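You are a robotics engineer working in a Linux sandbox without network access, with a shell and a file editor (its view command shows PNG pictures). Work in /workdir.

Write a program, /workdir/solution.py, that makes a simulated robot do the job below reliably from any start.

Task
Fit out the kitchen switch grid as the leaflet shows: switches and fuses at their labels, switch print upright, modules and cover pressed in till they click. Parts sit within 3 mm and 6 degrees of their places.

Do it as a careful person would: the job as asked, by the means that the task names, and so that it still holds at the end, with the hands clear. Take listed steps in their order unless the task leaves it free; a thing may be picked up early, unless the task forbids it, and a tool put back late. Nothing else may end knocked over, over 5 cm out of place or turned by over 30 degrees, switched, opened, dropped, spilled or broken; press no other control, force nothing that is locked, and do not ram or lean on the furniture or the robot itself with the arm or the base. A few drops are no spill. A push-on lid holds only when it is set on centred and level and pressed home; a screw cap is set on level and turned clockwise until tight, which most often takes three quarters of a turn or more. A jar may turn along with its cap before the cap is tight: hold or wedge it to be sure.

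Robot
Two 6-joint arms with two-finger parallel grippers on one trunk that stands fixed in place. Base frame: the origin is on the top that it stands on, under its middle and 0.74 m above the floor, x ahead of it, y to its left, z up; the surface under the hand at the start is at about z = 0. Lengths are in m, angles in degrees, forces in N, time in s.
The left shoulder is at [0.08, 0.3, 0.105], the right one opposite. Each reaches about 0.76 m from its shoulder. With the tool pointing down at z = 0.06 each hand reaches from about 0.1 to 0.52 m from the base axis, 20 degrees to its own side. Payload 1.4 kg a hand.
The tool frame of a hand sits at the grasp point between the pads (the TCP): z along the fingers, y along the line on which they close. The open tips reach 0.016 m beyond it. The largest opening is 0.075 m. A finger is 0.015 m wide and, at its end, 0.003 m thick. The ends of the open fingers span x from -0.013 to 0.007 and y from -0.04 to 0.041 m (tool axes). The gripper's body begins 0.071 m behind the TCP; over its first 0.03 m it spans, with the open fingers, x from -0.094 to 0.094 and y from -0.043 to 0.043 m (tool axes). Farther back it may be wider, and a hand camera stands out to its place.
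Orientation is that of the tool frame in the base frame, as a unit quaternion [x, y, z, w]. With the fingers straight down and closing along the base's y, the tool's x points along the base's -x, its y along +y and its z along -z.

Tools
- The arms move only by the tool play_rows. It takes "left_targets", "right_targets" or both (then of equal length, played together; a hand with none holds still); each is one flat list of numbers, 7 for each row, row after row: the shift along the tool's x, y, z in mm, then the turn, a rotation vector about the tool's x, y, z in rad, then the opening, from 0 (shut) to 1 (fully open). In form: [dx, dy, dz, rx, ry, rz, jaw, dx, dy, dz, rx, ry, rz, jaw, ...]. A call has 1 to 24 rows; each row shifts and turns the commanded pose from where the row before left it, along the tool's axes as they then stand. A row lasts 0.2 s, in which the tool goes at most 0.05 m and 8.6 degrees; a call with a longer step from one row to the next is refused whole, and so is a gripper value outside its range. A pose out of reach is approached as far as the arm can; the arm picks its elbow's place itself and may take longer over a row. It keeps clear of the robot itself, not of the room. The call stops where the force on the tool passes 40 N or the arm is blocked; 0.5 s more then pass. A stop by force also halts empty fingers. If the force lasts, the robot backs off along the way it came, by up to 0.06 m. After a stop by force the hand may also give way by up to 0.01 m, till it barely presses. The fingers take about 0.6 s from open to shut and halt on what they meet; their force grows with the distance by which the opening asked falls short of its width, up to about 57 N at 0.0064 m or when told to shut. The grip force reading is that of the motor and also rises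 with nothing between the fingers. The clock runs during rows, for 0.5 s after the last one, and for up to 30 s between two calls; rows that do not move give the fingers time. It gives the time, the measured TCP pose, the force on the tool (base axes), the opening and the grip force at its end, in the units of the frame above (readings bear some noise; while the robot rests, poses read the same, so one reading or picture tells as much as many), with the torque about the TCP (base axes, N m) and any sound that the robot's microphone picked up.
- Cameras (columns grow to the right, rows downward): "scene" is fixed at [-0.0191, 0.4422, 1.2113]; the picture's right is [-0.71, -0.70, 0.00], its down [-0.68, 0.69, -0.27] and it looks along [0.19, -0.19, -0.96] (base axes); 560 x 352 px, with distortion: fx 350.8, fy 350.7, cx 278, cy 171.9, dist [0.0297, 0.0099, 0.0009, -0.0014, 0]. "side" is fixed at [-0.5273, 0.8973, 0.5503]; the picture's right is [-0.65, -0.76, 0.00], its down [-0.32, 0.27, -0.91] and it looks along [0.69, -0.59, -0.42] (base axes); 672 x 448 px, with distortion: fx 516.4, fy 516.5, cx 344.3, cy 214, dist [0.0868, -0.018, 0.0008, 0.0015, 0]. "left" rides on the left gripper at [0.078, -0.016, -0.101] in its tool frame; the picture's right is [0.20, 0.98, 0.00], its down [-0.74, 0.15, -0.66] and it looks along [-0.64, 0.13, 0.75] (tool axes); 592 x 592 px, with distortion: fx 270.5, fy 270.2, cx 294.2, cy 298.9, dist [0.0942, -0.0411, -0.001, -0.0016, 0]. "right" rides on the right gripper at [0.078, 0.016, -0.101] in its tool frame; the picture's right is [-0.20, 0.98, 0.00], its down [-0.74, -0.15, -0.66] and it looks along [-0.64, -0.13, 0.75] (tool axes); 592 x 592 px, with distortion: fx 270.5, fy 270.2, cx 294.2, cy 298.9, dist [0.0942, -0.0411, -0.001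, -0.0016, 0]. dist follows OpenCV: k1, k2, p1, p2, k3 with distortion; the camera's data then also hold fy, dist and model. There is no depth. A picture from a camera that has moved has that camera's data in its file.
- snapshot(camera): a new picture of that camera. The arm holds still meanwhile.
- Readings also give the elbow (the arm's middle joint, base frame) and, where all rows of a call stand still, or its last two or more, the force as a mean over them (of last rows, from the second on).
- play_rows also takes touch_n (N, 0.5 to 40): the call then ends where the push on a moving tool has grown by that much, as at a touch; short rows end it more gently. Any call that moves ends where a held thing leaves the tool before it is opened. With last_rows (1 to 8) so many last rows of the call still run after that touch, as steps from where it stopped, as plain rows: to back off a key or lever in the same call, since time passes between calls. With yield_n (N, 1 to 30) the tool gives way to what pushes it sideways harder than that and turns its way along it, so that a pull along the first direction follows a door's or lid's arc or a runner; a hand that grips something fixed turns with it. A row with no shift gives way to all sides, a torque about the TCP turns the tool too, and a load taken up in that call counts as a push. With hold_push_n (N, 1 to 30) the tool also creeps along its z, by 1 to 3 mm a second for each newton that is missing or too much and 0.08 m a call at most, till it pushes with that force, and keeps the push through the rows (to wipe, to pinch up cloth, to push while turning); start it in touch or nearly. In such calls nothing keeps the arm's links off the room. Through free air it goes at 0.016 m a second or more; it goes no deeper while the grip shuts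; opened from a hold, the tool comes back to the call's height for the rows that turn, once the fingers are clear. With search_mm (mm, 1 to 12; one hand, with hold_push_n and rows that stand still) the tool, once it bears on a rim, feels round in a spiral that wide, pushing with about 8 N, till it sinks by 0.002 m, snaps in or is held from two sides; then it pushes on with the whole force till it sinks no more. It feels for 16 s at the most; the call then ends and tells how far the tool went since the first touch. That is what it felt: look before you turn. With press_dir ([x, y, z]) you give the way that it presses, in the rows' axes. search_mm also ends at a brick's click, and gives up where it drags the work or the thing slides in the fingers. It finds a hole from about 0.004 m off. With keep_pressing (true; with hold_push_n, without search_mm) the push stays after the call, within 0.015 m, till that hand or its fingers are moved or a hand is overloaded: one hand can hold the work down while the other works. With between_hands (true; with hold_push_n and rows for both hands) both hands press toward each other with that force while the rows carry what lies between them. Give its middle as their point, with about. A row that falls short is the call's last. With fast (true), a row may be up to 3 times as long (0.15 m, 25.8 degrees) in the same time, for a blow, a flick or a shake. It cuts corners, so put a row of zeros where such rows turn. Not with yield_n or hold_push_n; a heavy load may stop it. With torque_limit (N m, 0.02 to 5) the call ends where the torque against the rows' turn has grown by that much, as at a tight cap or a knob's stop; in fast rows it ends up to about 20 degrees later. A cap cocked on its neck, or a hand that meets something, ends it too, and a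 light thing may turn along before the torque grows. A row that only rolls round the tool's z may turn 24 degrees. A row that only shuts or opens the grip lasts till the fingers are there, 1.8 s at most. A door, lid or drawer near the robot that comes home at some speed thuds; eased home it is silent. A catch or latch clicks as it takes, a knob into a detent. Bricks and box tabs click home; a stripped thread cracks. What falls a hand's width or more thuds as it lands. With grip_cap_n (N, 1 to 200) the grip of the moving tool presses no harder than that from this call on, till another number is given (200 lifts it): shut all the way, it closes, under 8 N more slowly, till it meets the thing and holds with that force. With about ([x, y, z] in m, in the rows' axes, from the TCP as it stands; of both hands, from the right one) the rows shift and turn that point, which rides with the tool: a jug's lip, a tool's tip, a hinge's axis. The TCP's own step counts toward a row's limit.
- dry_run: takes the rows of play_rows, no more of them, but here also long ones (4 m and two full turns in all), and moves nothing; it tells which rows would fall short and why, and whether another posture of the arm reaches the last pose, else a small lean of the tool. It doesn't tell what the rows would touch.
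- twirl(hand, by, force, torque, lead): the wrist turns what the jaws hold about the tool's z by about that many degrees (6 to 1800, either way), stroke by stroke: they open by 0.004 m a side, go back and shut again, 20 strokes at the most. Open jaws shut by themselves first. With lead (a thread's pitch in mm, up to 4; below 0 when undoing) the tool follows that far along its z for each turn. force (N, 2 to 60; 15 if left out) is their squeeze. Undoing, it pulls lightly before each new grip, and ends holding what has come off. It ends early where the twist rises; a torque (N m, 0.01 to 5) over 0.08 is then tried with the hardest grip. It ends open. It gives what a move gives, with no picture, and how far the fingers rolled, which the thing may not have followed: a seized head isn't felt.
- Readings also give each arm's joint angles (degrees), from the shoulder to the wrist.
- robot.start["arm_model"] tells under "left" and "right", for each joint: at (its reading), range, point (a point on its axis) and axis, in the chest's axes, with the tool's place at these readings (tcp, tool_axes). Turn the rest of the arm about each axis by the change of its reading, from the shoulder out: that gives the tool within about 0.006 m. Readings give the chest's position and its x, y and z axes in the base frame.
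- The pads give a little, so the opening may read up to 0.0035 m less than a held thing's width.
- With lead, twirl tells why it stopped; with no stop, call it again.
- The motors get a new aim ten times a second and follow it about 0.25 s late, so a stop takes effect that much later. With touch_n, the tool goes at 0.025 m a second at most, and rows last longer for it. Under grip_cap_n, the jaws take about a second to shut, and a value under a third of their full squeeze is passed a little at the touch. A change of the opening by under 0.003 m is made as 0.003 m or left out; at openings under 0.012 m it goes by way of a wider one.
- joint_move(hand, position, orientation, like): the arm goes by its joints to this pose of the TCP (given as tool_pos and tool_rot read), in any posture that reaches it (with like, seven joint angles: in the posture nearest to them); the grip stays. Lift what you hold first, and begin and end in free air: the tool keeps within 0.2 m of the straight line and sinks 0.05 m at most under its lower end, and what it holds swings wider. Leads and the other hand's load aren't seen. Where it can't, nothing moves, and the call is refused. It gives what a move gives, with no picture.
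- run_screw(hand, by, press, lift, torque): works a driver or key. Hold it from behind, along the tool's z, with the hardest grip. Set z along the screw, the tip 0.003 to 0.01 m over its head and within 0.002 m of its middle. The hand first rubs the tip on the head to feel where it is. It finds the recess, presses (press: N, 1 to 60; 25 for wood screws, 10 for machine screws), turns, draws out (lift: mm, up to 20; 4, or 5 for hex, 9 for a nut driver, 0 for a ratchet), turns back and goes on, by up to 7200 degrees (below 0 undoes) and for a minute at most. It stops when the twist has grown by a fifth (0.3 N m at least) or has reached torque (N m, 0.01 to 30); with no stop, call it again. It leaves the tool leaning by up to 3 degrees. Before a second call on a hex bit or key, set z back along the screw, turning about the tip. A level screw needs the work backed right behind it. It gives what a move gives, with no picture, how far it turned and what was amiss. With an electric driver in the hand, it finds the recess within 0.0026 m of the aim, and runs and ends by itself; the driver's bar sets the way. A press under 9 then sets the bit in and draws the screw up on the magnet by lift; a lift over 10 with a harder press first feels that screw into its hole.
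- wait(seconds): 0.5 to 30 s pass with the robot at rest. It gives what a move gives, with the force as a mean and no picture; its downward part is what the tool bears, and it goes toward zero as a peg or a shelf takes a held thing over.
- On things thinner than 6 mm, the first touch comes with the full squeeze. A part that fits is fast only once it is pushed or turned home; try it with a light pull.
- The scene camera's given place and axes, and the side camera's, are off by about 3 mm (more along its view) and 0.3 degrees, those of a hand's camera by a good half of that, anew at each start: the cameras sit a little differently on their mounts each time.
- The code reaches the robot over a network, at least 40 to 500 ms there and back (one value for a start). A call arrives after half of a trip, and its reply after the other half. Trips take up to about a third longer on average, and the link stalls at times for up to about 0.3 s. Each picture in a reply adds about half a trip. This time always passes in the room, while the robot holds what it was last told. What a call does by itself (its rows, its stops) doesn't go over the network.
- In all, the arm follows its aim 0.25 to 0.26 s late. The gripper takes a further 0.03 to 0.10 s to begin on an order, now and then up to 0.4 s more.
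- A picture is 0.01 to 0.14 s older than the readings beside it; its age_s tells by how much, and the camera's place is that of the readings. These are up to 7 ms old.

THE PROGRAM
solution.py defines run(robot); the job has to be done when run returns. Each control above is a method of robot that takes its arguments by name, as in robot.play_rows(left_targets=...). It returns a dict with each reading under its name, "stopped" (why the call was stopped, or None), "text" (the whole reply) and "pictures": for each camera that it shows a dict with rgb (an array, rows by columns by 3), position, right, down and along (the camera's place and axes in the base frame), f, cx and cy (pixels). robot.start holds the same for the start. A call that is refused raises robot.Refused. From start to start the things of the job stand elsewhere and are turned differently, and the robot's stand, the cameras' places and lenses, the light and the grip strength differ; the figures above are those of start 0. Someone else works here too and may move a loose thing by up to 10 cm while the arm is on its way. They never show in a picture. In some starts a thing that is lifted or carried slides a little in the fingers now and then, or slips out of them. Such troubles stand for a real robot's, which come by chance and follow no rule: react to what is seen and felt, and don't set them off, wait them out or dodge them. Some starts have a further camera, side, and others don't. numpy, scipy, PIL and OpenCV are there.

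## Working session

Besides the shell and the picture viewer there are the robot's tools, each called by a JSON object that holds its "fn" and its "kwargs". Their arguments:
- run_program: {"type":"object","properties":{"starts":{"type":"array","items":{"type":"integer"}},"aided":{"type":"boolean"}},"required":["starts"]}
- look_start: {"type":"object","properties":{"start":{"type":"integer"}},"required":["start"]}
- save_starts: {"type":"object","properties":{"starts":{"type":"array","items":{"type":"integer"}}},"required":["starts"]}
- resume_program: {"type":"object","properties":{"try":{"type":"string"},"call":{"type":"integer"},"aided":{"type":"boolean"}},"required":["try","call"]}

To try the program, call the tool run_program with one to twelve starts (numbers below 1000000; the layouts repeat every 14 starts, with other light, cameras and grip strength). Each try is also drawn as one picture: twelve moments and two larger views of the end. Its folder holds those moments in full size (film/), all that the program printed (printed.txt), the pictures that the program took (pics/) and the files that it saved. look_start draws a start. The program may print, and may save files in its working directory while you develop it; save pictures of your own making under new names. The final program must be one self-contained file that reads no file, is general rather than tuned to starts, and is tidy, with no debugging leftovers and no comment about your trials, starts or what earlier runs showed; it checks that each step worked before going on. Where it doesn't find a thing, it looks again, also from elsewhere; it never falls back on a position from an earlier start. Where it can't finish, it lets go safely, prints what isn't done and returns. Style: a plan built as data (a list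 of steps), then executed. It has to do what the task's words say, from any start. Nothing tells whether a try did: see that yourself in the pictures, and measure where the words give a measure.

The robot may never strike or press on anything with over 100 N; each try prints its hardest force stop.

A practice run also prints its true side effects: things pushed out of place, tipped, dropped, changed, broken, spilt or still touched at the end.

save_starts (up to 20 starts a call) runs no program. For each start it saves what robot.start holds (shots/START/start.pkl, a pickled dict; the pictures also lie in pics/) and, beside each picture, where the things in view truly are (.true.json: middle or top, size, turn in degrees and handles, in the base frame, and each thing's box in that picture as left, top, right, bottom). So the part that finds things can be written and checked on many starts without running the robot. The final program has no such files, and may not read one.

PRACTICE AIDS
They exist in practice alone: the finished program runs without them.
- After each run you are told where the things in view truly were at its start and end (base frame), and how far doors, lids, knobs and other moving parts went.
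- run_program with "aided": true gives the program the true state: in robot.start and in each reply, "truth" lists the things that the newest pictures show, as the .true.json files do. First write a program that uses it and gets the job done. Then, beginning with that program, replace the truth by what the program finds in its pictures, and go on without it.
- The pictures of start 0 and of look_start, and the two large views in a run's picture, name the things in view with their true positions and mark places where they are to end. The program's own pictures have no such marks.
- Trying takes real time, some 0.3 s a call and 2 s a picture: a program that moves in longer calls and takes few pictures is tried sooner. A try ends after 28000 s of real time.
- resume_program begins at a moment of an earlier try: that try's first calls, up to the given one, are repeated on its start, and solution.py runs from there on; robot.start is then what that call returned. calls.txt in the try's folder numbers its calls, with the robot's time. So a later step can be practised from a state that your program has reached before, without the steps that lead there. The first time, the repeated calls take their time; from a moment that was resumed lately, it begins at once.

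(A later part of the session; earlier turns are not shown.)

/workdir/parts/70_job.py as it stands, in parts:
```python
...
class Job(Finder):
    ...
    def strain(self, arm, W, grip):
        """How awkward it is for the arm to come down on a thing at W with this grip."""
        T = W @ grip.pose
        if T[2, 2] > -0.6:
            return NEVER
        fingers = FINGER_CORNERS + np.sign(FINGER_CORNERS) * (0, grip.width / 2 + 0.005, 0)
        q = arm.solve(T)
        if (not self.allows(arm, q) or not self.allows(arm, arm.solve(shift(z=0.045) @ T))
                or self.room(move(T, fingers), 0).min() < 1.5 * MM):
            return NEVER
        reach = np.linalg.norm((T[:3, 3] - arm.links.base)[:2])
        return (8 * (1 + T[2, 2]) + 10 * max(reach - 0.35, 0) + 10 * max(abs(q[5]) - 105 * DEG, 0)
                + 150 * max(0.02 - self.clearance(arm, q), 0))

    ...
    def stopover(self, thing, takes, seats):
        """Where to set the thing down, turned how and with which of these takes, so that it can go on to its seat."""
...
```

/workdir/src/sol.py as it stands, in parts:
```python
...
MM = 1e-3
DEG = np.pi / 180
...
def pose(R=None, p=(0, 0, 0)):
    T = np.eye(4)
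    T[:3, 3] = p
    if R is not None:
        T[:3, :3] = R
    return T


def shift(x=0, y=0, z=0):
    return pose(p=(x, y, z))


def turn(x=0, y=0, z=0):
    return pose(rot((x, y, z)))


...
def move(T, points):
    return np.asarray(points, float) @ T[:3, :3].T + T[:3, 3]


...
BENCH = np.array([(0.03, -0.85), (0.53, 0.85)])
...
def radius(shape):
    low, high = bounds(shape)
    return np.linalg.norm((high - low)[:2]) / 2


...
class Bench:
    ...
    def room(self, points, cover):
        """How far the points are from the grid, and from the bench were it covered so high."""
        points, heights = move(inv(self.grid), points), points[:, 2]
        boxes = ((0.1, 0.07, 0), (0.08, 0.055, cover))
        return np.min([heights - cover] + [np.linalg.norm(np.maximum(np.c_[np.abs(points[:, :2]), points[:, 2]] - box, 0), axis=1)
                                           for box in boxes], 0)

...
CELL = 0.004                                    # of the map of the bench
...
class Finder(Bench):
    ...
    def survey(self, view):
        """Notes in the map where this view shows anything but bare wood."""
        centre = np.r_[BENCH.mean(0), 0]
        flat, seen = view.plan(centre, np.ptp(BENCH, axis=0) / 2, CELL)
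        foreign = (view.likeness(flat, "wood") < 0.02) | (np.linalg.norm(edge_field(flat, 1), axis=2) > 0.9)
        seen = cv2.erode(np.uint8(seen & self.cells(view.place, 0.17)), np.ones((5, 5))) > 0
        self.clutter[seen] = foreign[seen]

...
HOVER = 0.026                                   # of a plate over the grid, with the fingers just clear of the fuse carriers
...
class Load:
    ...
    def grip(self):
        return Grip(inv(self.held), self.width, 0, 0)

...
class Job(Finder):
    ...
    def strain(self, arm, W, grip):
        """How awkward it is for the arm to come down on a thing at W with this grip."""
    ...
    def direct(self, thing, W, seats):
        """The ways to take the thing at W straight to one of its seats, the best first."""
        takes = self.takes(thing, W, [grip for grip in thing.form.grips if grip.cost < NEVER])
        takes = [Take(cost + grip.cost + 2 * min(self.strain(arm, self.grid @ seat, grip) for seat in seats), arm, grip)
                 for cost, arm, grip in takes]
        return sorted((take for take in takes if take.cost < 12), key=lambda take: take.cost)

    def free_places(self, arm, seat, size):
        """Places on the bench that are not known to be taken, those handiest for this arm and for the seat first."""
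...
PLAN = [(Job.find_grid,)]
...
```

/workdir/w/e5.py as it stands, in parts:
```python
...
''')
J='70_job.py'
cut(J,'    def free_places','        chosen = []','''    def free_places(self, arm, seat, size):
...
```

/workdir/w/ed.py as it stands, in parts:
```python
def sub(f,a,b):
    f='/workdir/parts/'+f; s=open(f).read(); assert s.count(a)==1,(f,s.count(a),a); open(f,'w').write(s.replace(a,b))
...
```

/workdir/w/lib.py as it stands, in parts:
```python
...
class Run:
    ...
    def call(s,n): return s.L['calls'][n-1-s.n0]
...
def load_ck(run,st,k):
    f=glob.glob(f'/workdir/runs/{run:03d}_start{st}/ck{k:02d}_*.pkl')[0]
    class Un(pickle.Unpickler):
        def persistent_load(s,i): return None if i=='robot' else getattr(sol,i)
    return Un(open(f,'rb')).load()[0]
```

```bash
cd /workdir && ls -lt w | head -20; cat w/lib.py; cat src/harness.py; cat build.py; cat solution.py; cat w/s.sh
```

```text
total 12472
-rw-r--r-- 1 agent agent    2098 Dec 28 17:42 e5.py
-rw-r--r-- 1 agent agent   45154 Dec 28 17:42 a.png
-rw-r--r-- 1 agent agent    1008 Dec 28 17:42 t49.py
-rw-r--r-- 1 agent agent   21253 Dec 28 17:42 e4.py
-rw-r--r-- 1 agent agent     642 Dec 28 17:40 t48.py
-rw-r--r-- 1 agent agent     132 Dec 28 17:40 t47.py
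-rw-r--r-- 1 agent agent     995 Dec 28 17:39 t46.py
-rw-r--r-- 1 agent agent    2625 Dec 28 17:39 e3.py
-rw-r--r-- 1 agent agent    1687 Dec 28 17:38 t45.py
-rw-r--r-- 1 agent agent     417 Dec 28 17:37 t44.py
-rw-r--r-- 1 agent agent 1592250 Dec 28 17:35 prints.pkl
-rw-r--r-- 1 agent agent     771 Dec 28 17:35 t43.py
-rw-r--r-- 1 agent agent     351 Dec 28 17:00 t42.py
-rw-r--r-- 1 agent agent    9904 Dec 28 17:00 e2.py
-rw-r--r-- 1 agent agent     254 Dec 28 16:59 t41.py
-rw-r--r-- 1 agent agent     302 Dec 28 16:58 t40.py
-rw-r--r-- 1 agent agent     940 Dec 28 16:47 e1.py
-rw-r--r-- 1 agent agent    1178 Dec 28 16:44 gen.py
-rw-r--r-- 1 agent agent    1756 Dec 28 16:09 t34.py
import sys,pickle,glob,json; sys.path.insert(0,'/workdir/src')
from sol import *
import sol
np.set_printoptions(precision=2,suppress=True,linewidth=200)
U=(MM,MM,MM,DEG,DEG,DEG)
class Run:
    def __init__(s,n,st='*'):
        s.dir=glob.glob(f'/workdir/runs/{n:03d}_start{st}')[0]; s.L=L=pickle.load(open(s.dir+'/log.pkl','rb')); s.n0=L.get('n0',0)
        s.F=dict(zip([i for i,c in enumerate(L['calls'],s.n0+1) if c[0]=='snapshot'][::-1],sorted([f for f in glob.glob(s.dir+'/pics/*.png') if '/000_' not in f],key=lambda f:int(f.split('/')[-1].split('_')[0]))[::-1]))
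    def call(s,n): return s.L['calls'][n-1-s.n0]
    def tracks(s,n): return [t for t in s.L['tracks'] if t['n']==n]
    def view(s,n,T=None):
        c=s.call(n); cam=c[1]['camera']; p=dict(c[2]['pictures'][cam]); p['rgb']=cv2.imread(s.F[n])[...,::-1].copy()
        tr=s.tracks(n); v=View(p,T if T is not None else tr[-1]['cam'] if tr else None); v.n=n; v.hand=cam
        if cam!='scene':
            v.mount=[t['mount'] for t in s.L['tracks'] if t.get('hand')==cam][-1]
            v.opening=next(s.call(k)[2][cam+'_opening'] for k in range(n,0,-1) if cam+'_opening' in s.call(k)[2])
            v.blockers=draw_fingers(v.opening).placed(inv(v.mount))
        return v
def overlay(v,items,half=45,sc=5,at=None):
    """items: (shape,T); crop about the first item"""
    c=v.pixels(move(items[0][1],middle(items[0][0]))[None])[0] if at is None else np.array(at)
    M=np.array([[sc,0,-(c[0]-half)*sc],[0,sc,-(c[1]-half)*sc]],float)
    im=cv2.warpAffine((255*(v.rgb[...,::-1]/255)**.8).astype(np.uint8),M,(int(2*half*sc),)*2,flags=cv2.INTER_CUBIC)
    for (sh,T),col in zip(items,[(0,255,0),(255,0,255),(255,255,0)]*9):
        for u in v.pixels(move(T,sh.points[v.shown(sh,T)]))@M[:,:2].T+M[:,2]: cv2.circle(im,tuple(int(round(a)) for a in u),1,col,-1)
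    im=im[::-1,::-1].copy(); cv2.putText(im,str(v.n),(3,16),0,.6,(0,255,255),1); return im
def sheet(ims,cols,f='/workdir/w/a.png'):
    ims=ims+[ims[0]*0]*(-len(ims)%cols); cv2.imwrite(f,np.vstack([np.hstack(ims[k:k+cols]) for k in range(0,len(ims),cols)]))
import os
def load_ck(run,st,k):
    f=glob.glob(f'/workdir/runs/{run:03d}_start{st}/ck{k:02d}_*.pkl')[0]
    class Un(pickle.Unpickler):
        def persistent_load(s,i): return None if i=='robot' else getattr(sol,i)
    return Un(open(f,'rb')).load()[0]
"""Development wrapper: logs, overlays, checkpoints."""
import sys,pickle,json,time,traceback,io,os,numpy as np,cv2
import sol
from sol import *
np.set_printoptions(precision=2,suppress=True,linewidth=200)
CFG=json.load(open('/workdir/cfg.json'))
class Rec:
    def __init__(s,robot): s._r=robot; s.start=robot.start; s.Refused=robot.Refused; s.calls=[]; s.n=0; s.t=0; s.truth=None
    def __getattr__(s,name):
        def f(**k):
            s.n+=1
            try: r=getattr(s._r,name)(**k)
            except s._r.Refused as e: s.calls.append((name,k,('refused',str(e)))); log('REFUSED',name,e); raise
            s.t=r.get('t',s.t); s.truth=r.get('truth',s.truth)
            c=dict(r); c['pictures']={a:{x:y for x,y in p.items() if x!='rgb'} for a,p in r.get('pictures',{}).items()}
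            s.calls.append((name,k,c))
            if r.get('stopped'): log('STOPPED',r['stopped'])
            return r
        return f
REC=None; OUT=open('log.txt','w'); TRACKS=[]
def log(*a):
    print(f'[{REC.n if REC else 0}]',*[round(float(x),4) if isinstance(x,(float,np.floating)) else x for x in a],file=OUT,flush=True)
sol.log=log
_init=View.__init__
def init(s,*a,**k): _init(s,*a,**k); s.n=REC.n if REC else 0
View.__init__=init
_track=View.track
def track(s,shape,T,cov,*a,**k):
    f=_track(s,shape,T,cov,*a,**k); i=s.shown(shape,f.T)
    TRACKS.append(dict(n=s.n,T0=T,cov=cov,T=f.T,info=f.info,score=f.score,uv=s.pixels(move(f.T,shape.points[i])).astype(np.float32),npts=len(shape.points),q=getattr(s,'q',None),cam=s.T)); return f
View.track=track
_measure=Bench.measure
def measure(s,arm,view,shape,W=None,*a,**k):
    W0=s.grid if W is None else W; r=_measure(s,arm,view,shape,W,*a,**k); t=TRACKS[-1]; t.update(hand=arm.hand,grid=W is None,ok=r is not None,mount=arm.camera)
    log('  measure','grid' if W is None else 'part',view.n,round(t['score'],2),untwist(inv(t['T0'])@t['T'])/(MM,MM,MM,DEG,DEG,DEG),'' if r is None or W is None else ('at',r[:3,3]*1000,round(yaw_of(r)/DEG,1)))
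    return r
Bench.measure=measure
class P(pickle.Pickler):
    def persistent_id(s,o):
        if o is REC: return 'robot'
        for n in ('SWITCH','HOLDER','CARRIER','FRAME','COVER','GRID'):
            if o is getattr(sol,n): return n
class U(pickle.Unpickler):
    def persistent_load(s,i): return REC if i=='robot' else getattr(sol,i)
def gs(s): return {k:({} if k=='fields' else v) for k,v in s.__dict__.items() if k!='image'}
View.__getstate__=gs
def run(robot):
    global REC
    REC=Rec(robot); first=0; t0=time.time()
    if CFG.get('resume'):
        job,first,REC.n=U(open(CFG['resume'],'rb')).load()
    else: job=Job(REC)
    try:
        for k,(step,*args) in enumerate(PLAN):
            if k<first or (CFG.get('steps') and k not in CFG['steps']): continue
            if CFG.get('ck',1): P(open(f'ck{k:02d}_{REC.n}.pkl','wb')).dump((job,k,REC.n))
            log('=== step',k,'t',REC.t,'real',round(time.time()-t0))
            if hasattr(job,'do'):
                if not job.do(step,*args): break
            else: step(job,*args)
            log('errors',*[a.errors/np.r_[[DEG]*12,sol.U,sol.U] for a in job.calibrated],'grid',job.grid[:3,3]*1000,round(yaw_of(job.grid)/DEG,1))
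        if hasattr(job,'finish'): job.finish()
    except Exception: log(traceback.format_exc()); print(traceback.format_exc()[-600:])
    finally:
        log('end t',REC.t,'real',round(time.time()-t0),'cpu',round(time.process_time()))
        pickle.dump(dict(n0=REC.n-len(REC.calls),calls=REC.calls,tracks=TRACKS,start={k:v for k,v in robot.start.items()}),open('log.pkl','wb'))
import glob,sys
src=''.join(open(f).read() for f in sorted(glob.glob('/workdir/parts/[0-9]*.py')))
open('/workdir/src/sol.py','w').write(src)
if 'final' in sys.argv: open('/workdir/solution.py','w').write(src)
else: open('/workdir/solution.py','w').write("import sys; sys.path.insert(0,'/workdir/src')\nfrom harness import run\n")
print(src.count('\n'),'lines')
import sys; sys.path.insert(0,'/workdir/src')
from harness import run
#!/bin/bash
# summary of a run's tries
for d in /workdir/runs/$(printf %03d $1)_start${2:-*}; do echo "== $(basename $d): $(grep -E '=== step' $d/log.txt | awk '{printf "%s@%s ", $4, $1}' | tr -d '[]')"; grep -E "TROUBLE|STOPPED|REFUSED|Error|end t|relay" $d/log.txt | cut -c1-130 | head -${3:-14}; done
```

```bash
cd /workdir/w && cat t49.py; cat ed.py; cat > t50.py <<'E'
from lib import *
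job=load_ck(19,12,19)
job.clutter=np.full((2 * np.round(np.ptp(BENCH, axis=0) / 2 / CELL).astype(int) + 1)[::-1], np.nan)
for v in job.views: job.survey(v)
thing=PLAN[19][1]
W=shift(0.476,0.59,0.016)@turn(z=-56*DEG)
takes=job.takes(thing,W)
print(len(takes)); 
for t in takes[:8]: print(t.cost,t.arm.hand,t.grip.lean,t.grip.width,t.grip.pose[:3,3]*1000)
seats=[shift(z=HOVER) @ turn(z=angle) for angle in (0, np.pi)]
size=0.9*radius(thing.form.shape); print(size)
print(list(job.free_places(takes[0].arm,seats[0],size)))
for place in itertools.islice(job.free_places(takes[0].arm,seats[0],size),6):
    for yaw in np.arange(8)*np.pi/4:
        goal=shift(*place)@turn(z=yaw)
        print(place,yaw,min(job.strain(t.arm,goal,t.grip) for t in takes[:8]),len(job.direct(thing,goal,seats)))
E
python t50.py
```

```text
from lib import *
from t45 import seqs,SH
for run,st in ((19,12),(19,1),(15,4),(18,0)):
    R=Run(run,st); print(run,st)
    for sq in seqs(R):
        name,shape=SH[sq[0]['npts']]; v0=R.view(sq[0]['n']); m=v0.outline(shape,sq[0]['T'],1)>v0.outline(draw_fingers(v0.opening),inv(v0.mount),3)
        if len(sq)<2: continue
        print(' ',name,np.array([R.view(t['n']).drift(v0,m) for t in sq[1:][::max(1,len(sq)//5)]]).round(1),end=';')
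    print()
ims=[]
for st,k in ((12,19),(2,13),(3,2),(1,13)):
    job=load_ck(19,st,k); job.clutter=np.full((2 * np.round(np.ptp(BENCH, axis=0) / 2 / CELL).astype(int) + 1)[::-1], np.nan)
    for v in job.views: job.survey(v)
    im=np.repeat(np.uint8(np.nan_to_num(255-job.clutter*255,nan=128))[...,None],3,2)
    for size,c in ((.04,(0,200,0)),(.11,(0,0,255))):
        for p in itertools.islice(job.free_places(job.main,size),6): cv2.circle(im,job.cell(p),2,c,-1 if job.bare(p,size) else 1)
    ims.append(cv2.resize(im,None,fx=2,fy=2,interpolation=0))
sheet(ims,4)
def sub(f,a,b):
    f='/workdir/parts/'+f; s=open(f).read(); assert s.count(a)==1,(f,s.count(a),a); open(f,'w').write(s.replace(a,b))
def cut(f,a,b,new):
    f='/workdir/parts/'+f; s=open(f).read(); assert s.count(a)==1,(f,s.count(a),a); i=s.index(a); j=s.index(b,i+1) if b else len(s); open(f,'w').write(s[:i]+new+s[j:])
18
0.9500744396954641 left 0 0.021 [  0. -62.  16.]
0.9500744396954641 left 0 0.021 [  0. -62.  16.]
1.0712001927446244 left -10 0.021 [  2.78 -62.    16.28]
1.0712001927446244 left 10 0.021 [  2.78 -62.    16.28]
1.0721980463386136 left 10 0.021 [ -2.78 -62.    16.28]
1.0721980463386136 left -10 0.021 [ -2.78 -62.    16.28]
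1.3940982019132395 left 10 0.024 [ 90.   -36.78  16.28]
1.424143640556073 left 10 0.024 [-90.   -36.78  16.28]
0.11037757924506228
[array([0.2 , 0.54, 0.  ]), array([0.16, 0.6 , 0.  ]), array([0.26, 0.58, 0.  ]), array([0.22, 0.64, 0.  ]), array([0.16, 0.68, 0.  ]), array([ 0.22, -0.3 ,  0.  ]), array([ 0.3, -0.3,  0. ]), array([ 0.4 , -0.28,  0.  ]), array([ 0.26, -0.36,  0.  ]), array([ 0.36, -0.34,  0.  ]), array([ 0.16, -0.42,  0.  ]), array([ 0.32, -0.4 ,  0.  ]), array([ 0.24, -0.44,  0.  ]), array([ 0.4, -0.4,  0. ]), array([ 0.16, -0.5 ,  0.  ]), array([ 0.3 , -0.48,  0.  ]), array([ 0.24, -0.52,  0.  ]), array([ 0.38, -0.48,  0.  ]), array([ 0.34, -0.54,  0.  ]), array([ 0.16, -0.58,  0.  ]), array([ 0.28, -0.58,  0.  ]), array([ 0.22, -0.62,  0.  ]), array([ 0.4 , -0.58,  0.  ]), array([ 0.34, -0.62,  0.  ]), array([ 0.16, -0.66,  0.  ]), array([ 0.28, -0.66,  0.  ]), array([ 0.22, -0.7 ,  0.  ]), array([ 0.4 , -0.66,  0.  ]), array([ 0.34, -0.7 ,  0.  ])]
[0.2  0.54 0.  ] 0.0 inf 0
[0.2  0.54 0.  ] 0.7853981633974483 inf 0
[0.2  0.54 0.  ] 1.5707963267948966 inf 0
[0.2  0.54 0.  ] 2.356194490192345 inf 0
[0.2  0.54 0.  ] 3.141592653589793 inf 0
[0.2  0.54 0.  ] 3.9269908169872414 inf 0
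[0.2  0.54 0.  ] 4.71238898038469 inf 0
[0.2  0.54 0.  ] 5.497787143782138 inf 0
[0.16 0.6  0.  ] 0.0 inf 0
[0.16 0.6  0.  ] 0.7853981633974483 inf 0
[0.16 0.6  0.  ] 1.5707963267948966 inf 0
[0.16 0.6  0.  ] 2.356194490192345 inf 0
[0.16 0.6  0.  ] 3.141592653589793 inf 0
[0.16 0.6  0.  ] 3.9269908169872414 inf 0
[0.16 0.6  0.  ] 4.71238898038469 inf 0
[0.16 0.6  0.  ] 5.497787143782138 inf 0
[0.26 0.58 0.  ] 0.0 inf 0
[0.26 0.58 0.  ] 0.7853981633974483 inf 0
[0.26 0.58 0.  ] 1.5707963267948966 inf 0
[0.26 0.58 0.  ] 2.356194490192345 inf 0
[0.26 0.58 0.  ] 3.141592653589793 inf 0
[0.26 0.58 0.  ] 3.9269908169872414 inf 0
[0.26 0.58 0.  ] 4.71238898038469 inf 0
[0.26 0.58 0.  ] 5.497787143782138 inf 0
[0.22 0.64 0.  ] 0.0 inf 0
[0.22 0.64 0.  ] 0.7853981633974483 inf 0
[0.22 0.64 0.  ] 1.5707963267948966 inf 0
[0.22 0.64 0.  ] 2.356194490192345 inf 0
[0.22 0.64 0.  ] 3.141592653589793 inf 0
[0.22 0.64 0.  ] 3.9269908169872414 inf 0
[0.22 0.64 0.  ] 4.71238898038469 inf 0
[0.22 0.64 0.  ] 5.497787143782138 inf 0
[0.16 0.68 0.  ] 0.0 inf 0
[0.16 0.68 0.  ] 0.7853981633974483 inf 0
[0.16 0.68 0.  ] 1.5707963267948966 inf 0
[0.16 0.68 0.  ] 2.356194490192345 inf 0
[0.16 0.68 0.  ] 3.141592653589793 inf 0
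[0.16 0.68 0.  ] 3.9269908169872414 inf 0
[0.16 0.68 0.  ] 4.71238898038469 inf 0
[0.16 0.68 0.  ] 5.497787143782138 inf 0
[ 0.22 -0.3   0.  ] 0.0 inf 0
[ 0.22 -0.3   0.  ] 0.7853981633974483 inf 0
[ 0.22 -0.3   0.  ] 1.5707963267948966 inf 0
[ 0.22 -0.3   0.  ] 2.356194490192345 inf 0
[ 0.22 -0.3   0.  ] 3.141592653589793 inf 0
[ 0.22 -0.3   0.  ] 3.9269908169872414 inf 0
[ 0.22 -0.3   0.  ] 4.71238898038469 inf 0
[ 0.22 -0.3   0.  ] 5.497787143782138 inf 0
```

```bash
cd /workdir/w && python - <<'E'
from ed import *
sub('70_job.py',"self.room(move(T, fingers), 0).min() < 1.5 * MM","self.room(move(T, fingers), -3 * MM).min() < 1.5 * MM")
E
cd .. && python build.py && cd w && cat > t50.py <<'E'
from lib import *
sol.log=print
import time
for st,k,W in ((12,19,shift(0.476,0.59,0.016)@turn(z=-56*DEG)),(3,2,shift(0.1213,0.1804,0)@turn(z=-131.4*DEG))):
    job=load_ck(19,st,k)
    job.clutter=np.full((2 * np.round(np.ptp(BENCH, axis=0) / 2 / CELL).astype(int) + 1)[::-1], np.nan)
    for v in job.views: job.survey(v)
    thing=PLAN[k][1]
    job.inspect=lambda p:None
    takes=job.takes(thing,W)
    seats=[shift(z=HOVER) @ turn(z=angle) for angle in (0, np.pi)] if k==19 else PLAN[k][2]
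    t=time.time(); print(len(takes),[ (round(t.cost,1),t.arm.hand,t.grip.lean,t.grip.askew) for t in takes[:8]]); job.stopover(thing,takes[:8],seats); print(time.time()-t)
E
python t50.py
```

```text
1690 lines
18 [(np.float64(1.0), 'left', 0, 0), (np.float64(1.0), 'left', 0, 0), (np.float64(1.1), 'left', -10, 0), (np.float64(1.1), 'left', 10, 0), (np.float64(1.1), 'left', 10, 0), (np.float64(1.1), 'left', -10, 0), (np.float64(1.4), 'left', 10, 0), (np.float64(1.4), 'left', 10, 0)]
relay 0.9500861843180968 left 0 0.021 [0.2  0.54 0.  ] 0.0
15.65240740776062
124 [(np.float64(0.5), 'left', -20, 0), (np.float64(1.1), 'left', -30, 0), (np.float64(2.0), 'left', -10, 0), (np.float64(3.5), 'left', -20, 1), (np.float64(3.5), 'left', -20, 1), (np.float64(3.8), 'left', 20, 0), (np.float64(3.8), 'left', 10, 0), (np.float64(4.0), 'left', -10, 1)]
relay 1.5515468205021672 left -20 0.0234 [0.3  0.44 0.  ] 0.0
4.129577159881592
```

{"fn": "run_program", "kwargs": {"starts": [17,26,16,20]}}

```text
start 17: the program ran to its end; ended at 2920 s after 1532 calls; force stops 0; side effects: none; picture: runs/020_start17/film.png
truly, at the start (base frame, m): thirteen amp fuse carrier middle [0.264, -0.434, 0.023], turned -178.0 degrees; three amp fuse carrier middle [0.216, -0.377, 0.023], turned -178.0 degrees; three amp fuse carrier middle [0.31, -0.433, 0.023], turned -178.0 degrees; thirteen amp fuse carrier middle [0.308, -0.375, 0.023], turned -178.0 degrees; five amp fuse carrier middle [0.262, -0.376, 0.023], turned -178.0 degrees; thirteen amp fuse carrier middle [0.218, -0.435, 0.023], turned -178.0 degrees; locking frame middle [0.419, 0.237, 0.018], turned -103.0 degrees; oven switch module middle [0.262, 0.251, 0.019], turned -80.0 degrees; hob switch module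 middle [0.12, 0.184, 0.019], turned -132.0 degrees; hood switch module middle [0.285, 0.327, 0.019], turned -103.0 degrees; microwave switch module middle [0.17, 0.3, 0.019], turned -71.0 degrees; fridge switch module middle [0.214, 0.167, 0.019], turned -74.0 degrees; washer switch module middle [0.282, 0.17, 0.019], turned -86.0 degrees; fuse module middle [0.104, -0.061, 0.017], turned -91.0 degrees; fuse module middle [0.138, -0.162, 0.017], turned -67.0 degrees; fuse module middle [0.178, -0.293, 0.017], turned -114.0 degrees
truly, at the end (base frame, m): thirteen amp fuse carrier middle [0.231, 0.065, 0.053], turned -90.0 degrees; three amp fuse carrier middle [0.231, 0.013, 0.053], turned -90.0 degrees; three amp fuse carrier middle [0.231, 0.039, 0.053], turned -90.0 degrees; thirteen amp fuse carrier middle [0.231, -0.065, 0.053], turned -91.0 degrees; five amp fuse carrier middle [0.231, -0.039, 0.053], turned -90.0 degrees; thirteen amp fuse carrier middle [0.231, -0.013, 0.053], turned 90.0 degrees; locking frame middle [0.265, 0.0, 0.049], turned -90.0 degrees; oven switch module middle [0.299, 0.065, 0.043], turned -90.0 degrees; hob switch module middle [0.299, 0.039, 0.043], turned -90.0 degrees; hood switch module middle [0.299, 0.013, 0.044], turned -91.0 degrees; microwave switch module middle [0.299, -0.013, 0.043], turned -90.0 degrees; fridge switch module middle [0.299, -0.039, 0.044], turned -90.0 degrees; washer switch module middle [0.299, -0.065, 0.043], turned -90.0 degrees; fuse module middle [0.231, -0.013, 0.041], turned -90.0 degrees; fuse module middle [0.231, 0.013, 0.041], turned -90.0 degrees; fuse module middle [0.231, -0.039, 0.041], turned 90.0 degrees

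start 26: the program ran to its end; ended at 1732 s after 833 calls; force stops 0; side effects: none; picture: runs/020_start26/film.png
truly, at the start (base frame, m): thirteen amp fuse carrier middle [0.232, -0.156, 0.023], turned 176.0 degrees; three amp fuse carrier middle [0.19, -0.095, 0.023], turned 176.0 degrees; three amp fuse carrier middle [0.277, -0.16, 0.023], turned 176.0 degrees; thirteen amp fuse carrier middle [0.282, -0.102, 0.023], turned 176.0 degrees; five amp fuse carrier middle [0.236, -0.098, 0.023], turned 176.0 degrees; thirteen amp fuse carrier middle [0.186, -0.152, 0.023], turned 176.0 degrees; locking frame middle [0.476, 0.59, 0.018], turned -56.0 degrees; oven switch module middle [0.272, 0.554, 0.019], turned -59.0 degrees; hob switch module middle [0.172, 0.485, 0.019], turned -96.0 degrees; hood switch module middle [0.272, 0.631, 0.019], turned -84.0 degrees; microwave switch module middle [0.123, 0.54, 0.019], turned -97.0 degrees; fridge switch module middle [0.097, 0.434, 0.019], turned -114.0 degrees; washer switch module middle [0.246, 0.493, 0.019], turned -73.0 degrees; fuse module middle [0.127, 0.178, 0.017], turned -92.0 degrees; fuse module middle [0.138, 0.11, 0.017], turned -55.0 degrees; fuse module middle [0.124, 0.044, 0.017], turned -87.0 degrees
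truly, at the end (base frame, m): thirteen amp fuse carrier middle [0.232, -0.156, 0.023], turned 176.0 degrees; three amp fuse carrier middle [0.19, -0.095, 0.023], turned 176.0 degrees; three amp fuse carrier middle [0.277, -0.16, 0.023], turned 176.0 degrees; thirteen amp fuse carrier middle [0.282, -0.102, 0.023], turned 176.0 degrees; five amp fuse carrier middle [0.236, -0.098, 0.023], turned 176.0 degrees; thirteen amp fuse carrier middle [0.186, -0.152, 0.023], turned 176.0 degrees; locking frame middle [0.476, 0.59, 0.018], turned -56.0 degrees; oven switch module middle [0.299, 0.365, 0.043], turned -90.0 degrees; hob switch module middle [0.299, 0.339, 0.044], turned -89.0 degrees; hood switch module middle [0.299, 0.313, 0.043], turned -90.0 degrees; microwave switch module middle [0.299, 0.287, 0.044], turned -90.0 degrees; fridge switch module middle [0.299, 0.261, 0.043], turned -90.0 degrees; washer switch module middle [0.299, 0.235, 0.044], turned -90.0 degrees; fuse module middle [0.231, 0.313, 0.041], turned -90.0 degrees; fuse module middle [0.231, 0.261, 0.042], turned 90.0 degrees; fuse module middle [0.231, 0.339, 0.041], turned 90.0 degrees

start 16: the program ran to its end; ended at 1241 s after 779 calls; force stops 0; side effects: none; picture: runs/020_start16/film.png
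truly, at the start (base frame, m): thirteen amp fuse carrier middle [0.196, -0.225, 0.023], turned -176.0 degrees; three amp fuse carrier middle [0.146, -0.17, 0.023], turned -176.0 degrees; three amp fuse carrier middle [0.242, -0.222, 0.023], turned -176.0 degrees; thirteen amp fuse carrier middle [0.238, -0.164, 0.023], turned -176.0 degrees; five amp fuse carrier middle [0.192, -0.167, 0.023], turned -176.0 degrees; thirteen amp fuse carrier middle [0.15, -0.228, 0.023], turned -176.0 degrees; locking frame middle [0.43, 0.517, 0.018], turned -84.0 degrees; oven switch module middle [0.262, 0.456, 0.019], turned -81.0 degrees; hob switch module middle [0.194, 0.386, 0.019], turned -124.0 degrees; hood switch module middle [0.289, 0.55, 0.019], turned -78.0 degrees; microwave switch module middle [0.08, 0.469, 0.019], turned -114.0 degrees; fridge switch module middle [0.152, 0.463, 0.019], turned -105.0 degrees; washer switch module middle [0.418, 0.372, 0.019], turned -77.0 degrees; fuse module middle [0.163, 0.015, 0.017], turned -101.0 degrees; fuse module middle [0.124, -0.056, 0.017], turned -45.0 degrees; fuse module middle [0.197, -0.099, 0.017], turned -99.0 degrees
truly, at the end (base frame, m): thirteen amp fuse carrier middle [0.231, 0.187, 0.053], turned 90.0 degrees; three amp fuse carrier middle [0.231, 0.239, 0.053], turned 90.0 degrees; three amp fuse carrier middle [0.231, 0.213, 0.053], turned -90.0 degrees; thirteen amp fuse carrier middle [0.231, 0.135, 0.053], turned -90.0 degrees; five amp fuse carrier middle [0.231, 0.161, 0.053], turned -90.0 degrees; thirteen amp fuse carrier middle [0.231, 0.265, 0.053], turned 90.0 degrees; locking frame middle [0.265, 0.2, 0.049], turned 90.0 degrees; oven switch module middle [0.299, 0.265, 0.044],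 turned -90.0 degrees; hob switch module middle [0.299, 0.239, 0.043], turned -90.0 degrees; hood switch module middle [0.299, 0.213, 0.043], turned -90.0 degrees; microwave switch module middle [0.299, 0.187, 0.043], turned -90.0 degrees; fridge switch module middle [0.299, 0.161, 0.044], turned -90.0 degrees; washer switch module middle [0.299, 0.135, 0.043], turned -90.0 degrees; fuse module middle [0.231, 0.135, 0.041], turned -90.0 degrees; fuse module middle [0.231, 0.161, 0.041], turned -90.0 degrees; fuse module middle [0.231, 0.187, 0.041], turned -90.0 degrees

start 20: the program ran to its end; ended at 821 s after 367 calls; force stops 1, the hardest at 40 N; side effects: none; picture: runs/020_start20/film.png
truly, at the start (base frame, m): thirteen amp fuse carrier middle [0.201, -0.642, 0.023], turned -175.0 degrees; three amp fuse carrier middle [0.15, -0.589, 0.023], turned -175.0 degrees; three amp fuse carrier middle [0.246, -0.638, 0.023], turned -175.0 degrees; thirteen amp fuse carrier middle [0.241, -0.58, 0.023], turned -175.0 degrees; five amp fuse carrier middle [0.195, -0.584, 0.023], turned -175.0 degrees; thirteen amp fuse carrier middle [0.155, -0.646, 0.023], turned -175.0 degrees; locking frame middle [0.425, 0.053, 0.018], turned -87.0 degrees; oven switch module middle [0.302, 0.054, 0.019], turned -92.0 degrees; hob switch module middle [0.123, -0.085, 0.019], turned -114.0 degrees; hood switch module middle [0.258, 0.158, 0.019], turned -79.0 degrees; microwave switch module middle [0.19, 0.096, 0.019], turned -87.0 degrees; fridge switch module middle [0.121, 0.062, 0.019], turned -68.0 degrees; washer switch module middle [0.288, -0.008, 0.019], turned -120.0 degrees; fuse module middle [0.149, -0.356, 0.017], turned -111.0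 degrees; fuse module middle [0.138, -0.434, 0.017], turned -96.0 degrees; fuse module middle [0.134, -0.492, 0.017], turned -99.0 degrees
truly, at the end (base frame, m): thirteen amp fuse carrier middle [0.201, -0.642, 0.023], turned -175.0 degrees; three amp fuse carrier middle [0.15, -0.589, 0.023], turned -175.0 degrees; three amp fuse carrier middle [0.246, -0.638, 0.023], turned -175.0 degrees; thirteen amp fuse carrier middle [0.241, -0.58, 0.023], turned -175.0 degrees; five amp fuse carrier middle [0.195, -0.584, 0.023], turned -175.0 degrees; thirteen amp fuse carrier middle [0.155, -0.646, 0.023], turned -175.0 degrees; locking frame middle [0.425, 0.053, 0.018], turned -87.0 degrees; oven switch module middle [0.299, -0.135, 0.044], turned -90.0 degrees; hob switch module middle [0.13, -0.055, 0.012], turned -121.0 degrees; hood switch module middle [0.258, 0.158, 0.019], turned -79.0 degrees; microwave switch module middle [0.19, 0.096, 0.019], turned -87.0 degrees; fridge switch module middle [0.121, 0.062, 0.019], turned -68.0 degrees; washer switch module middle [0.288, -0.008, 0.019], turned -120.0 degrees; fuse module middle [0.149, -0.356, 0.017], turned -111.0 degrees; fuse module middle [0.138, -0.434, 0.017], turned -96.0 degrees; fuse module middle [0.134, -0.492, 0.017], turned -99.0 degrees
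```

```bash
cd /workdir && w/s.sh 20 '*' 24
```

```text
== 020_start16: 0@0 1@16 2@46 3@79 4@119 5@146 6@179 7@207 8@234 9@265 10@296 11@323 12@357 13@401 14@490 15@546 16@586 17@638 18@672 19@701 20@725 21@735 22@766 
[418] relay 4.1247 right -20 0.031 [0.24 0.02 0.  ] 0.0
[496] relay 1.1598 right 0 0.016 [ 0.2  -0.04  0.  ] 90.0
[591] relay 0.6519 right 0 0.016 [0.24 0.02 0.  ] 135.0
[779] end t 1241.3 real 1375 cpu 126
== 020_start17: 0@0 1@16 2@82 3@159 4@194 5@264 6@289 7@313 8@379 9@442 10@469 11@510 12@574 13@686 14@715 15@753 16@785 17@995 18@1036 19@1069 20@1119 21@1129 
[109] relay 2.568 left -20 0.0234 [0.3  0.44 0.  ] 0.0
[213] relay 3.2728 left -30 0.0234 [0.32 0.4  0.  ] 0.0
[330] relay 5.9985 right -20 0.0234 [ 0.32 -0.2   0.  ] 0.0
[527] relay 1.4902 right -20 0.0234 [ 0.32 -0.2   0.  ] 0.0
[604] TROUBLE the fuse module is no longer where it was
[653] TROUBLE the fuse module is not to be seen
[878] TROUBLE the 13 A fuse carrier does not go in
[956] TROUBLE the 13 A fuse carrier does not go in
[959] relay 0.0071 right 0 0.03 [ 0.32 -0.2   0.  ] 135.0
[1183] TROUBLE the cover is not to be seen
[1233] TROUBLE the cover is not to be seen
[1282] TROUBLE the cover is not to be seen
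[1331] TROUBLE the cover is not to be seen
[1380] TROUBLE the cover is not to be seen
[1429] TROUBLE the cover is not to be seen
[1480] TROUBLE the cover is not to be seen
[1531] TROUBLE the cover is not to be seen
[1532] end t 2919.7 real 2916 cpu 256
== 020_start20: 0@0 1@16 2@52 
[64] STOPPED stopped in row 4 (right hand): the held thing left the tool; the commanded pose is now the measured one
[64] TROUBLE stopped in row 4 (right hand): the held thing left the tool; the commanded pose is now the measured one
[124] TROUBLE the hob switch is not to be seen
[172] TROUBLE the hob switch is not to be seen
[220] TROUBLE the hob switch is not to be seen
[267] TROUBLE the hob switch is not to be seen
[277] STOPPED stopped in row 9 (left hand): the force on the tool passed its limit at 40 N (the readings are from after the stop);
[277] TROUBLE stopped in row 9 (left hand): the force on the tool passed its limit at 40 N (the readings are from after the stop);
[322] TROUBLE the hob switch is not to be seen
[365] TROUBLE the hob switch is not to be seen
[367] end t 820.5 real 731 cpu 107
== 020_start26: 0@0 1@16 2@51 3@80 4@107 5@132 6@198 7@228 8@257 9@304 10@385 11@413 12@470 
[148] relay 1.191 left -20 0.0344 [0.2  0.54 0.  ] 0.0
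[268] STOPPED stopped in row 6 (left hand): the held thing left the tool; the commanded pose is now the measured one
[268] TROUBLE stopped in row 6 (left hand): the held thing left the tool; the commanded pose is now the measured one
[309] TROUBLE the fuse module is no longer where it was
[335] relay 0.15 left 0 0.0234 [0.26 0.1  0.  ] 135.0
[423] relay 8.014 left -40 0.0234 [0.26 0.1  0.  ] 135.0
[514] TROUBLE the fuse module is not to be seen
[558] TROUBLE the fuse module is not to be seen
[604] TROUBLE the fuse module is not to be seen
[650] TROUBLE the fuse module is not to be seen
[696] TROUBLE the fuse module is not to be seen
[742] TROUBLE the fuse module is not to be seen
[788] TROUBLE the fuse module is not to be seen
[831] TROUBLE the fuse module is not to be seen
[833] end t 1732.2 real 1695 cpu 196
```

View /workdir/runs/020_start17/film.png

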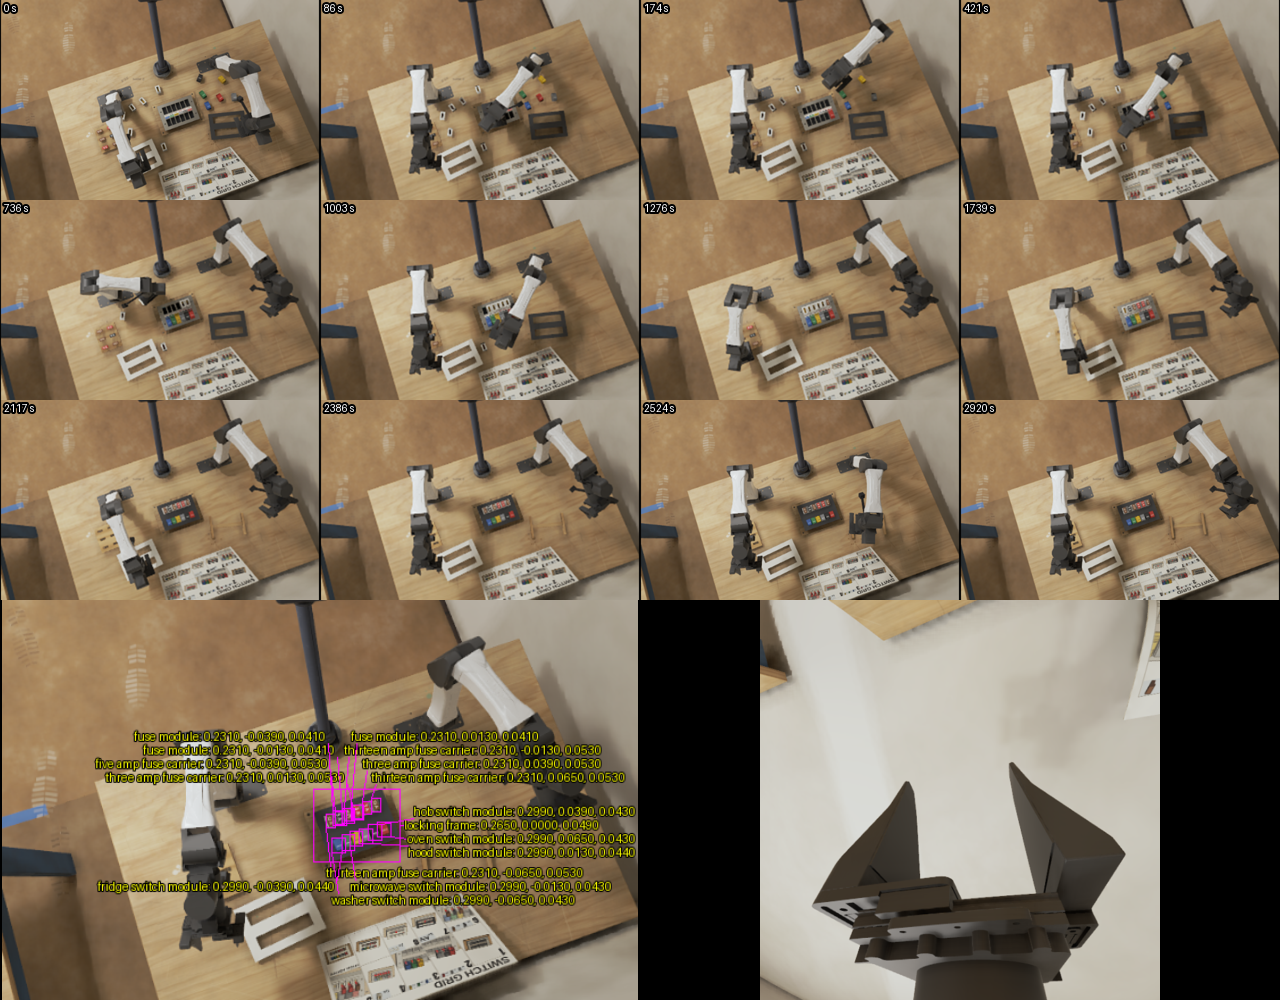

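```bash
cd /workdir && sed -n '/=== step 2 /,$p' runs/020_start20/log.txt | grep -v genuine | head -40 | cut -c1-200; echo; sed -n '/=== step 21/,$p' runs/020_start17/log.txt | head -30 | cut -c1-200
```

```text
[52] === step 2 t 84.3 real 95
[54]   measure part 54 0.56 [ 0.2   0.11 -0.11 -0.11  0.26 -0.07] ('at', array([124.66, -82.8 ,   0.11]), np.float64(-113.8))
[55] hob switch [ 0.12 -0.08  0.  ] -113.7663 ('right', np.float64(2.897334592533699), 0)
[57]   measure part 57 0.57 [-0.6   0.62 -0.16  0.02  0.34 -0.24] ('at', array([125.2 , -82.65,  -0.19]), np.float64(-114.0))
[57] pick 0.0021 0.6233
[61] opening 0.0332 [-0.5 -0.9  2.3] [ 0.35 -0.    0.18  0.   -0.08 -0.  ]
[62] gauge 0.55 [-0.79 -0.1   0.04 -0.12 -0.4   0.14] 0.0332
[64] STOPPED stopped in row 4 (right hand): the held thing left the tool; the commanded pose is now the measured one
[64] TROUBLE stopped in row 4 (right hand): the held thing left the tool; the commanded pose is now the measured one
[101]   measure grid 101 0.63 [-2.58  0.56  1.98 -1.6   0.35 -0.44] 
[103]   measure grid 103 0.67 [ 0.88 -0.59  0.63 -0.06 -0.21  0.1 ] 
[105]   measure grid 105 0.67 [ 0.76 -0.9   0.05 -0.1   0.02 -0.06] 
[107]   measure grid 107 0.66 [ 0.89  0.14 -0.05  0.13 -0.12  0.01] 
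[110]   measure grid 110 0.6 [-0.07  0.49  0.15  0.04 -0.05 -0.1 ] 
[112]   measure grid 112 0.62 [-0.17 -0.1  -0.39  0.04 -0.21  0.03] 
[124] TROUBLE the hob switch is not to be seen
[172] TROUBLE the hob switch is not to be seen
[220] TROUBLE the hob switch is not to be seen
[267] TROUBLE the hob switch is not to be seen
[277] STOPPED stopped in row 9 (left hand): the force on the tool passed its limit at 40 N (the readings are from after the stop); the commanded pose is now the measured one
[277] TROUBLE stopped in row 9 (left hand): the force on the tool passed its limit at 40 N (the readings are from after the stop); the commanded pose is now the measured one
[322] TROUBLE the hob switch is not to be seen
[365] TROUBLE the hob switch is not to be seen
[367] end t 820.5 real 731 cpu 107

[1129] === step 21 t 1859.5 real 2073
[1129]   genuine 1039 cover white [ 0.43 -0.27] [ 0.59  0.6   0.02 -0.17  0.  ]
[1133]   genuine 998 cover white [ 0.43 -0.29] [ 0.64  0.62  0.03 -0.17  0.  ]
[1133]   genuine 998 cover white [ 0.45 -0.28] [ 0.52  0.55  0.03 -0.17  0.  ]
[1133]   genuine 971 cover white [ 0.43 -0.28] [ 0.29  0.55  0.25 -0.14  0.  ]
[1133]   genuine 651 cover white [ 0.43 -0.28] [ 0.37  0.36  0.69 -0.25  0.  ]
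[1133]   genuine 636 cover white [ 0.06 -0.41] [ 0.36 -0.05  0.33 -0.18  0.  ]
[1133]   genuine 636 cover white [ 0.43 -0.29] [ 0.29  0.64  0.15 -0.19  0.  ]
[1133]   genuine 636 cover white [ 0.43 -0.27] [ 0.34  0.46  0.13 -0.19  0.  ]
[1133]   genuine 622 cover white [0.42 0.24] [ 0.35  0.73 -0.59 -0.17  0.  ]
[1133]   genuine 599 cover white [ 0.43 -0.28] [ 0.41  0.84  0.25 -0.15  0.  ]
[1133]   genuine 585 cover white [ 0.11 -0.41] [ 0.32 -0.01  0.37 -0.18  0.  ]
[1133]   genuine 585 cover white [ 0.43 -0.29] [ 0.34  0.72  0.17 -0.19  0.  ]
[1133]   genuine 585 cover white [ 0.43 -0.27] [ 0.35  0.52  0.15 -0.19  0.  ]
[1133]   genuine 547 cover white [ 0.43 -0.28] [ 0.37  0.68  0.27 -0.13  0.  ]
[1133]   genuine 529 cover white [ 0.43 -0.28] [ 0.4   0.72  0.22 -0.12  0.  ]
[1133]   genuine 381 cover white [ 0.45 -0.3 ] [ 0.31  0.41  0.2  -0.17  0.  ]
[1135]   genuine 350 cover white [ 0.43 -0.28] [ 0.38  0.66  0.3  -0.14  0.  ]
[1135]   genuine 332 cover white [ 0.43 -0.28] [ 0.29  0.56  0.25 -0.13  0.  ]
[1135]   genuine 315 cover white [ 0.44 -0.28] [ 0.76  0.93  0.21 -0.14  0.  ]
[1135]   genuine 161 cover white [0.42 0.24] [ 0.3   0.59 -0.59 -0.17  0.  ]
[1135]   genuine 161 cover white [0.43 0.23] [ 0.39  0.7  -0.58 -0.17  0.  ]
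[1135]   genuine 87 cover white [ 0.44 -0.28] [ 0.78  0.91  0.2  -0.14  0.  ]
[1135]   genuine 27 cover white [ 0.43 -0.28] [ 0.54  0.75  0.31 -0.16  0.  ]
[1135]   genuine 20 cover white [0.43 0.23] [ 0.35  0.8  -0.84 -0.16  0.  ]
[1174]   genuine 1174 cover white [ 0.43 -0.29] [ 0.28  0.39  0.63 -0.24  0.  ]
[1178]   genuine 1178 cover white [ 0.43 -0.29] [ 0.32  0.75 -0.01 -0.12  0.  ]
[1183] TROUBLE the cover is not to be seen
[1224]   genuine 1224 cover white [ 0.43 -0.29] [ 0.36  0.72  0.45 -0.17  0.  ]
[1228]   genuine 1228 cover white [ 0.43 -0.29] [ 0.31  0.74 -0.01 -0.12  0.  ]
```

```bash
cd /workdir && cat w/ov.py; python w/ov.py 20:17 1131,1133,1135,1137,1139,1174 3 0.6 0,0,592,592 raw
```

```text
import sys,pickle,glob,cv2,numpy as np
# ov.py run n1,n2,... [cols] [scale] [crop x0,y0,x1,y1] [raw]
a=(sys.argv[1]+':*').split(':'); run=glob.glob(f'/workdir/runs/{int(a[0]):03d}_start{a[1]}')[0]; L=pickle.load(open(run+'/log.pkl','rb'))
ns=[int(x) for x in sys.argv[2].split(',')]; cols=int(sys.argv[3]) if len(sys.argv)>3 else 3; sc=float(sys.argv[4]) if len(sys.argv)>4 else 1.2
x0,y0,x1,y1=map(int,sys.argv[5].split(',')) if len(sys.argv)>5 else (0,0,592,400)
ims=[]
F=dict(zip([i for i,c in enumerate(L['calls'],L.get('n0',0)+1) if c[0]=='snapshot'][::-1],sorted([f for f in glob.glob(run+'/pics/*.png') if '/000_' not in f],key=lambda f:int(f.split('/')[-1].split('_')[0]))[::-1]))
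for n in ns:
    f=F[n]; im=cv2.imread(f); im=(255*(im/255)**.8).astype(np.uint8); im=cv2.resize(im,None,fx=sc,fy=sc,interpolation=cv2.INTER_CUBIC)
    if 'raw' not in sys.argv:
      for t,c in zip([t for t in L['tracks'] if t['n']==n],[(0,255,0),(255,0,255),(255,255,0),(0,128,255)]*9):
        for u,v in (t['uv']+.5)*sc-.5: cv2.circle(im,(int(round(u)),int(round(v))),1 if sc>2.4 else 0,c,-1)
    im=im[int(y0*sc):int(y1*sc),int(x0*sc):int(x1*sc)]
    if 'scene' not in f: im=im[::-1,::-1]
    o=np.zeros((int(y1*sc)-int(y0*sc),int(x1*sc)-int(x0*sc),3),np.uint8); o[:im.shape[0],:im.shape[1]]=im
    cv2.putText(o,str(n),(3,16),0,.6,(0,255,255),1); ims.append(o)
ims+=[ims[0]*0]*(-len(ims)%cols)
cv2.imwrite('/workdir/w/a.png',np.vstack([np.hstack(ims[k:k+cols]) for k in range(0,len(ims),cols)]))Traceback (most recent call last):
  File "/workdir/w/ov.py", line 9, in <module>
    f=F[n]; im=cv2.imread(f); im=(255*(im/255)**.8).astype(np.uint8); im=cv2.resize(im,None,fx=sc,fy=sc,interpolation=cv2.INTER_CUBIC)
      ~^^^
KeyError: 1131
```

View /workdir/w/a.png

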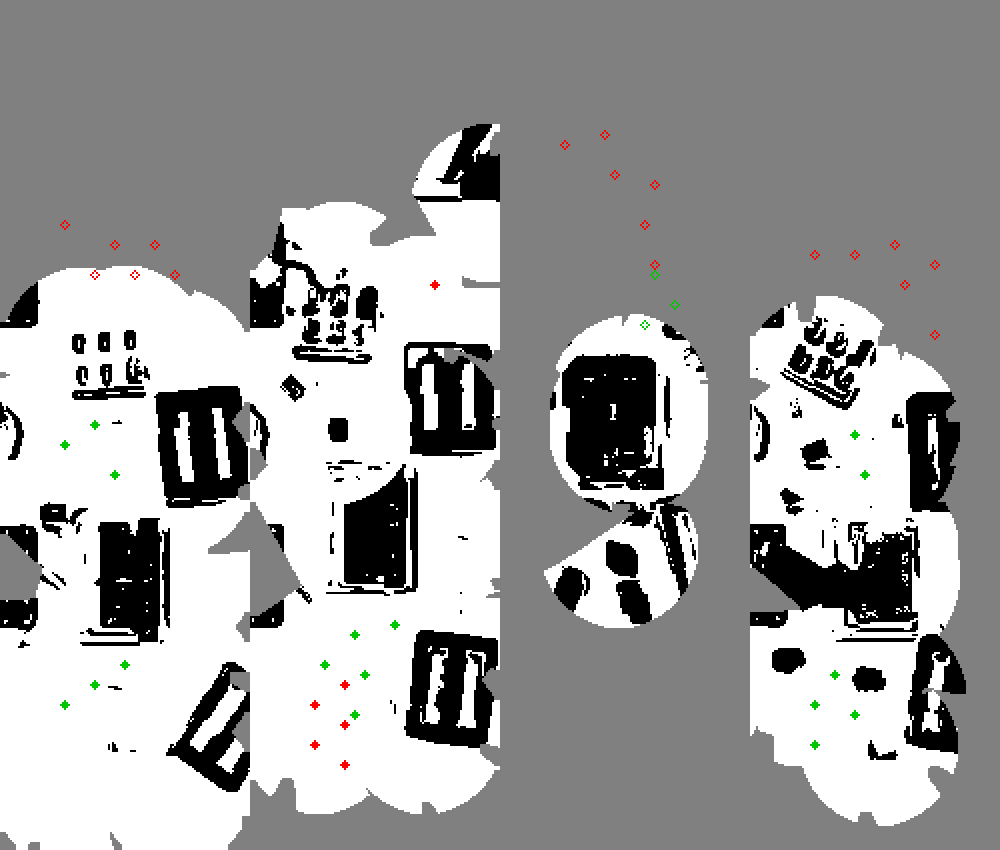

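```bash
cd /workdir/w && python - <<'E'
from lib import *
R=Run(20,17)
print([(n,R.call(n)[1]['camera']) for n in sorted(R.F) if 1128<n<1150])
E
cd ..; python w/ov.py 20:17 1133,1135,1174,1039,998,315 3 0.65 0,0,592,592 raw
```

```text
[(1129, 'left'), (1133, 'right'), (1135, 'right'), (1136, 'scene'), (1138, 'right'), (1141, 'left'), (1144, 'right'), (1147, 'left'), (1149, 'left')]
```

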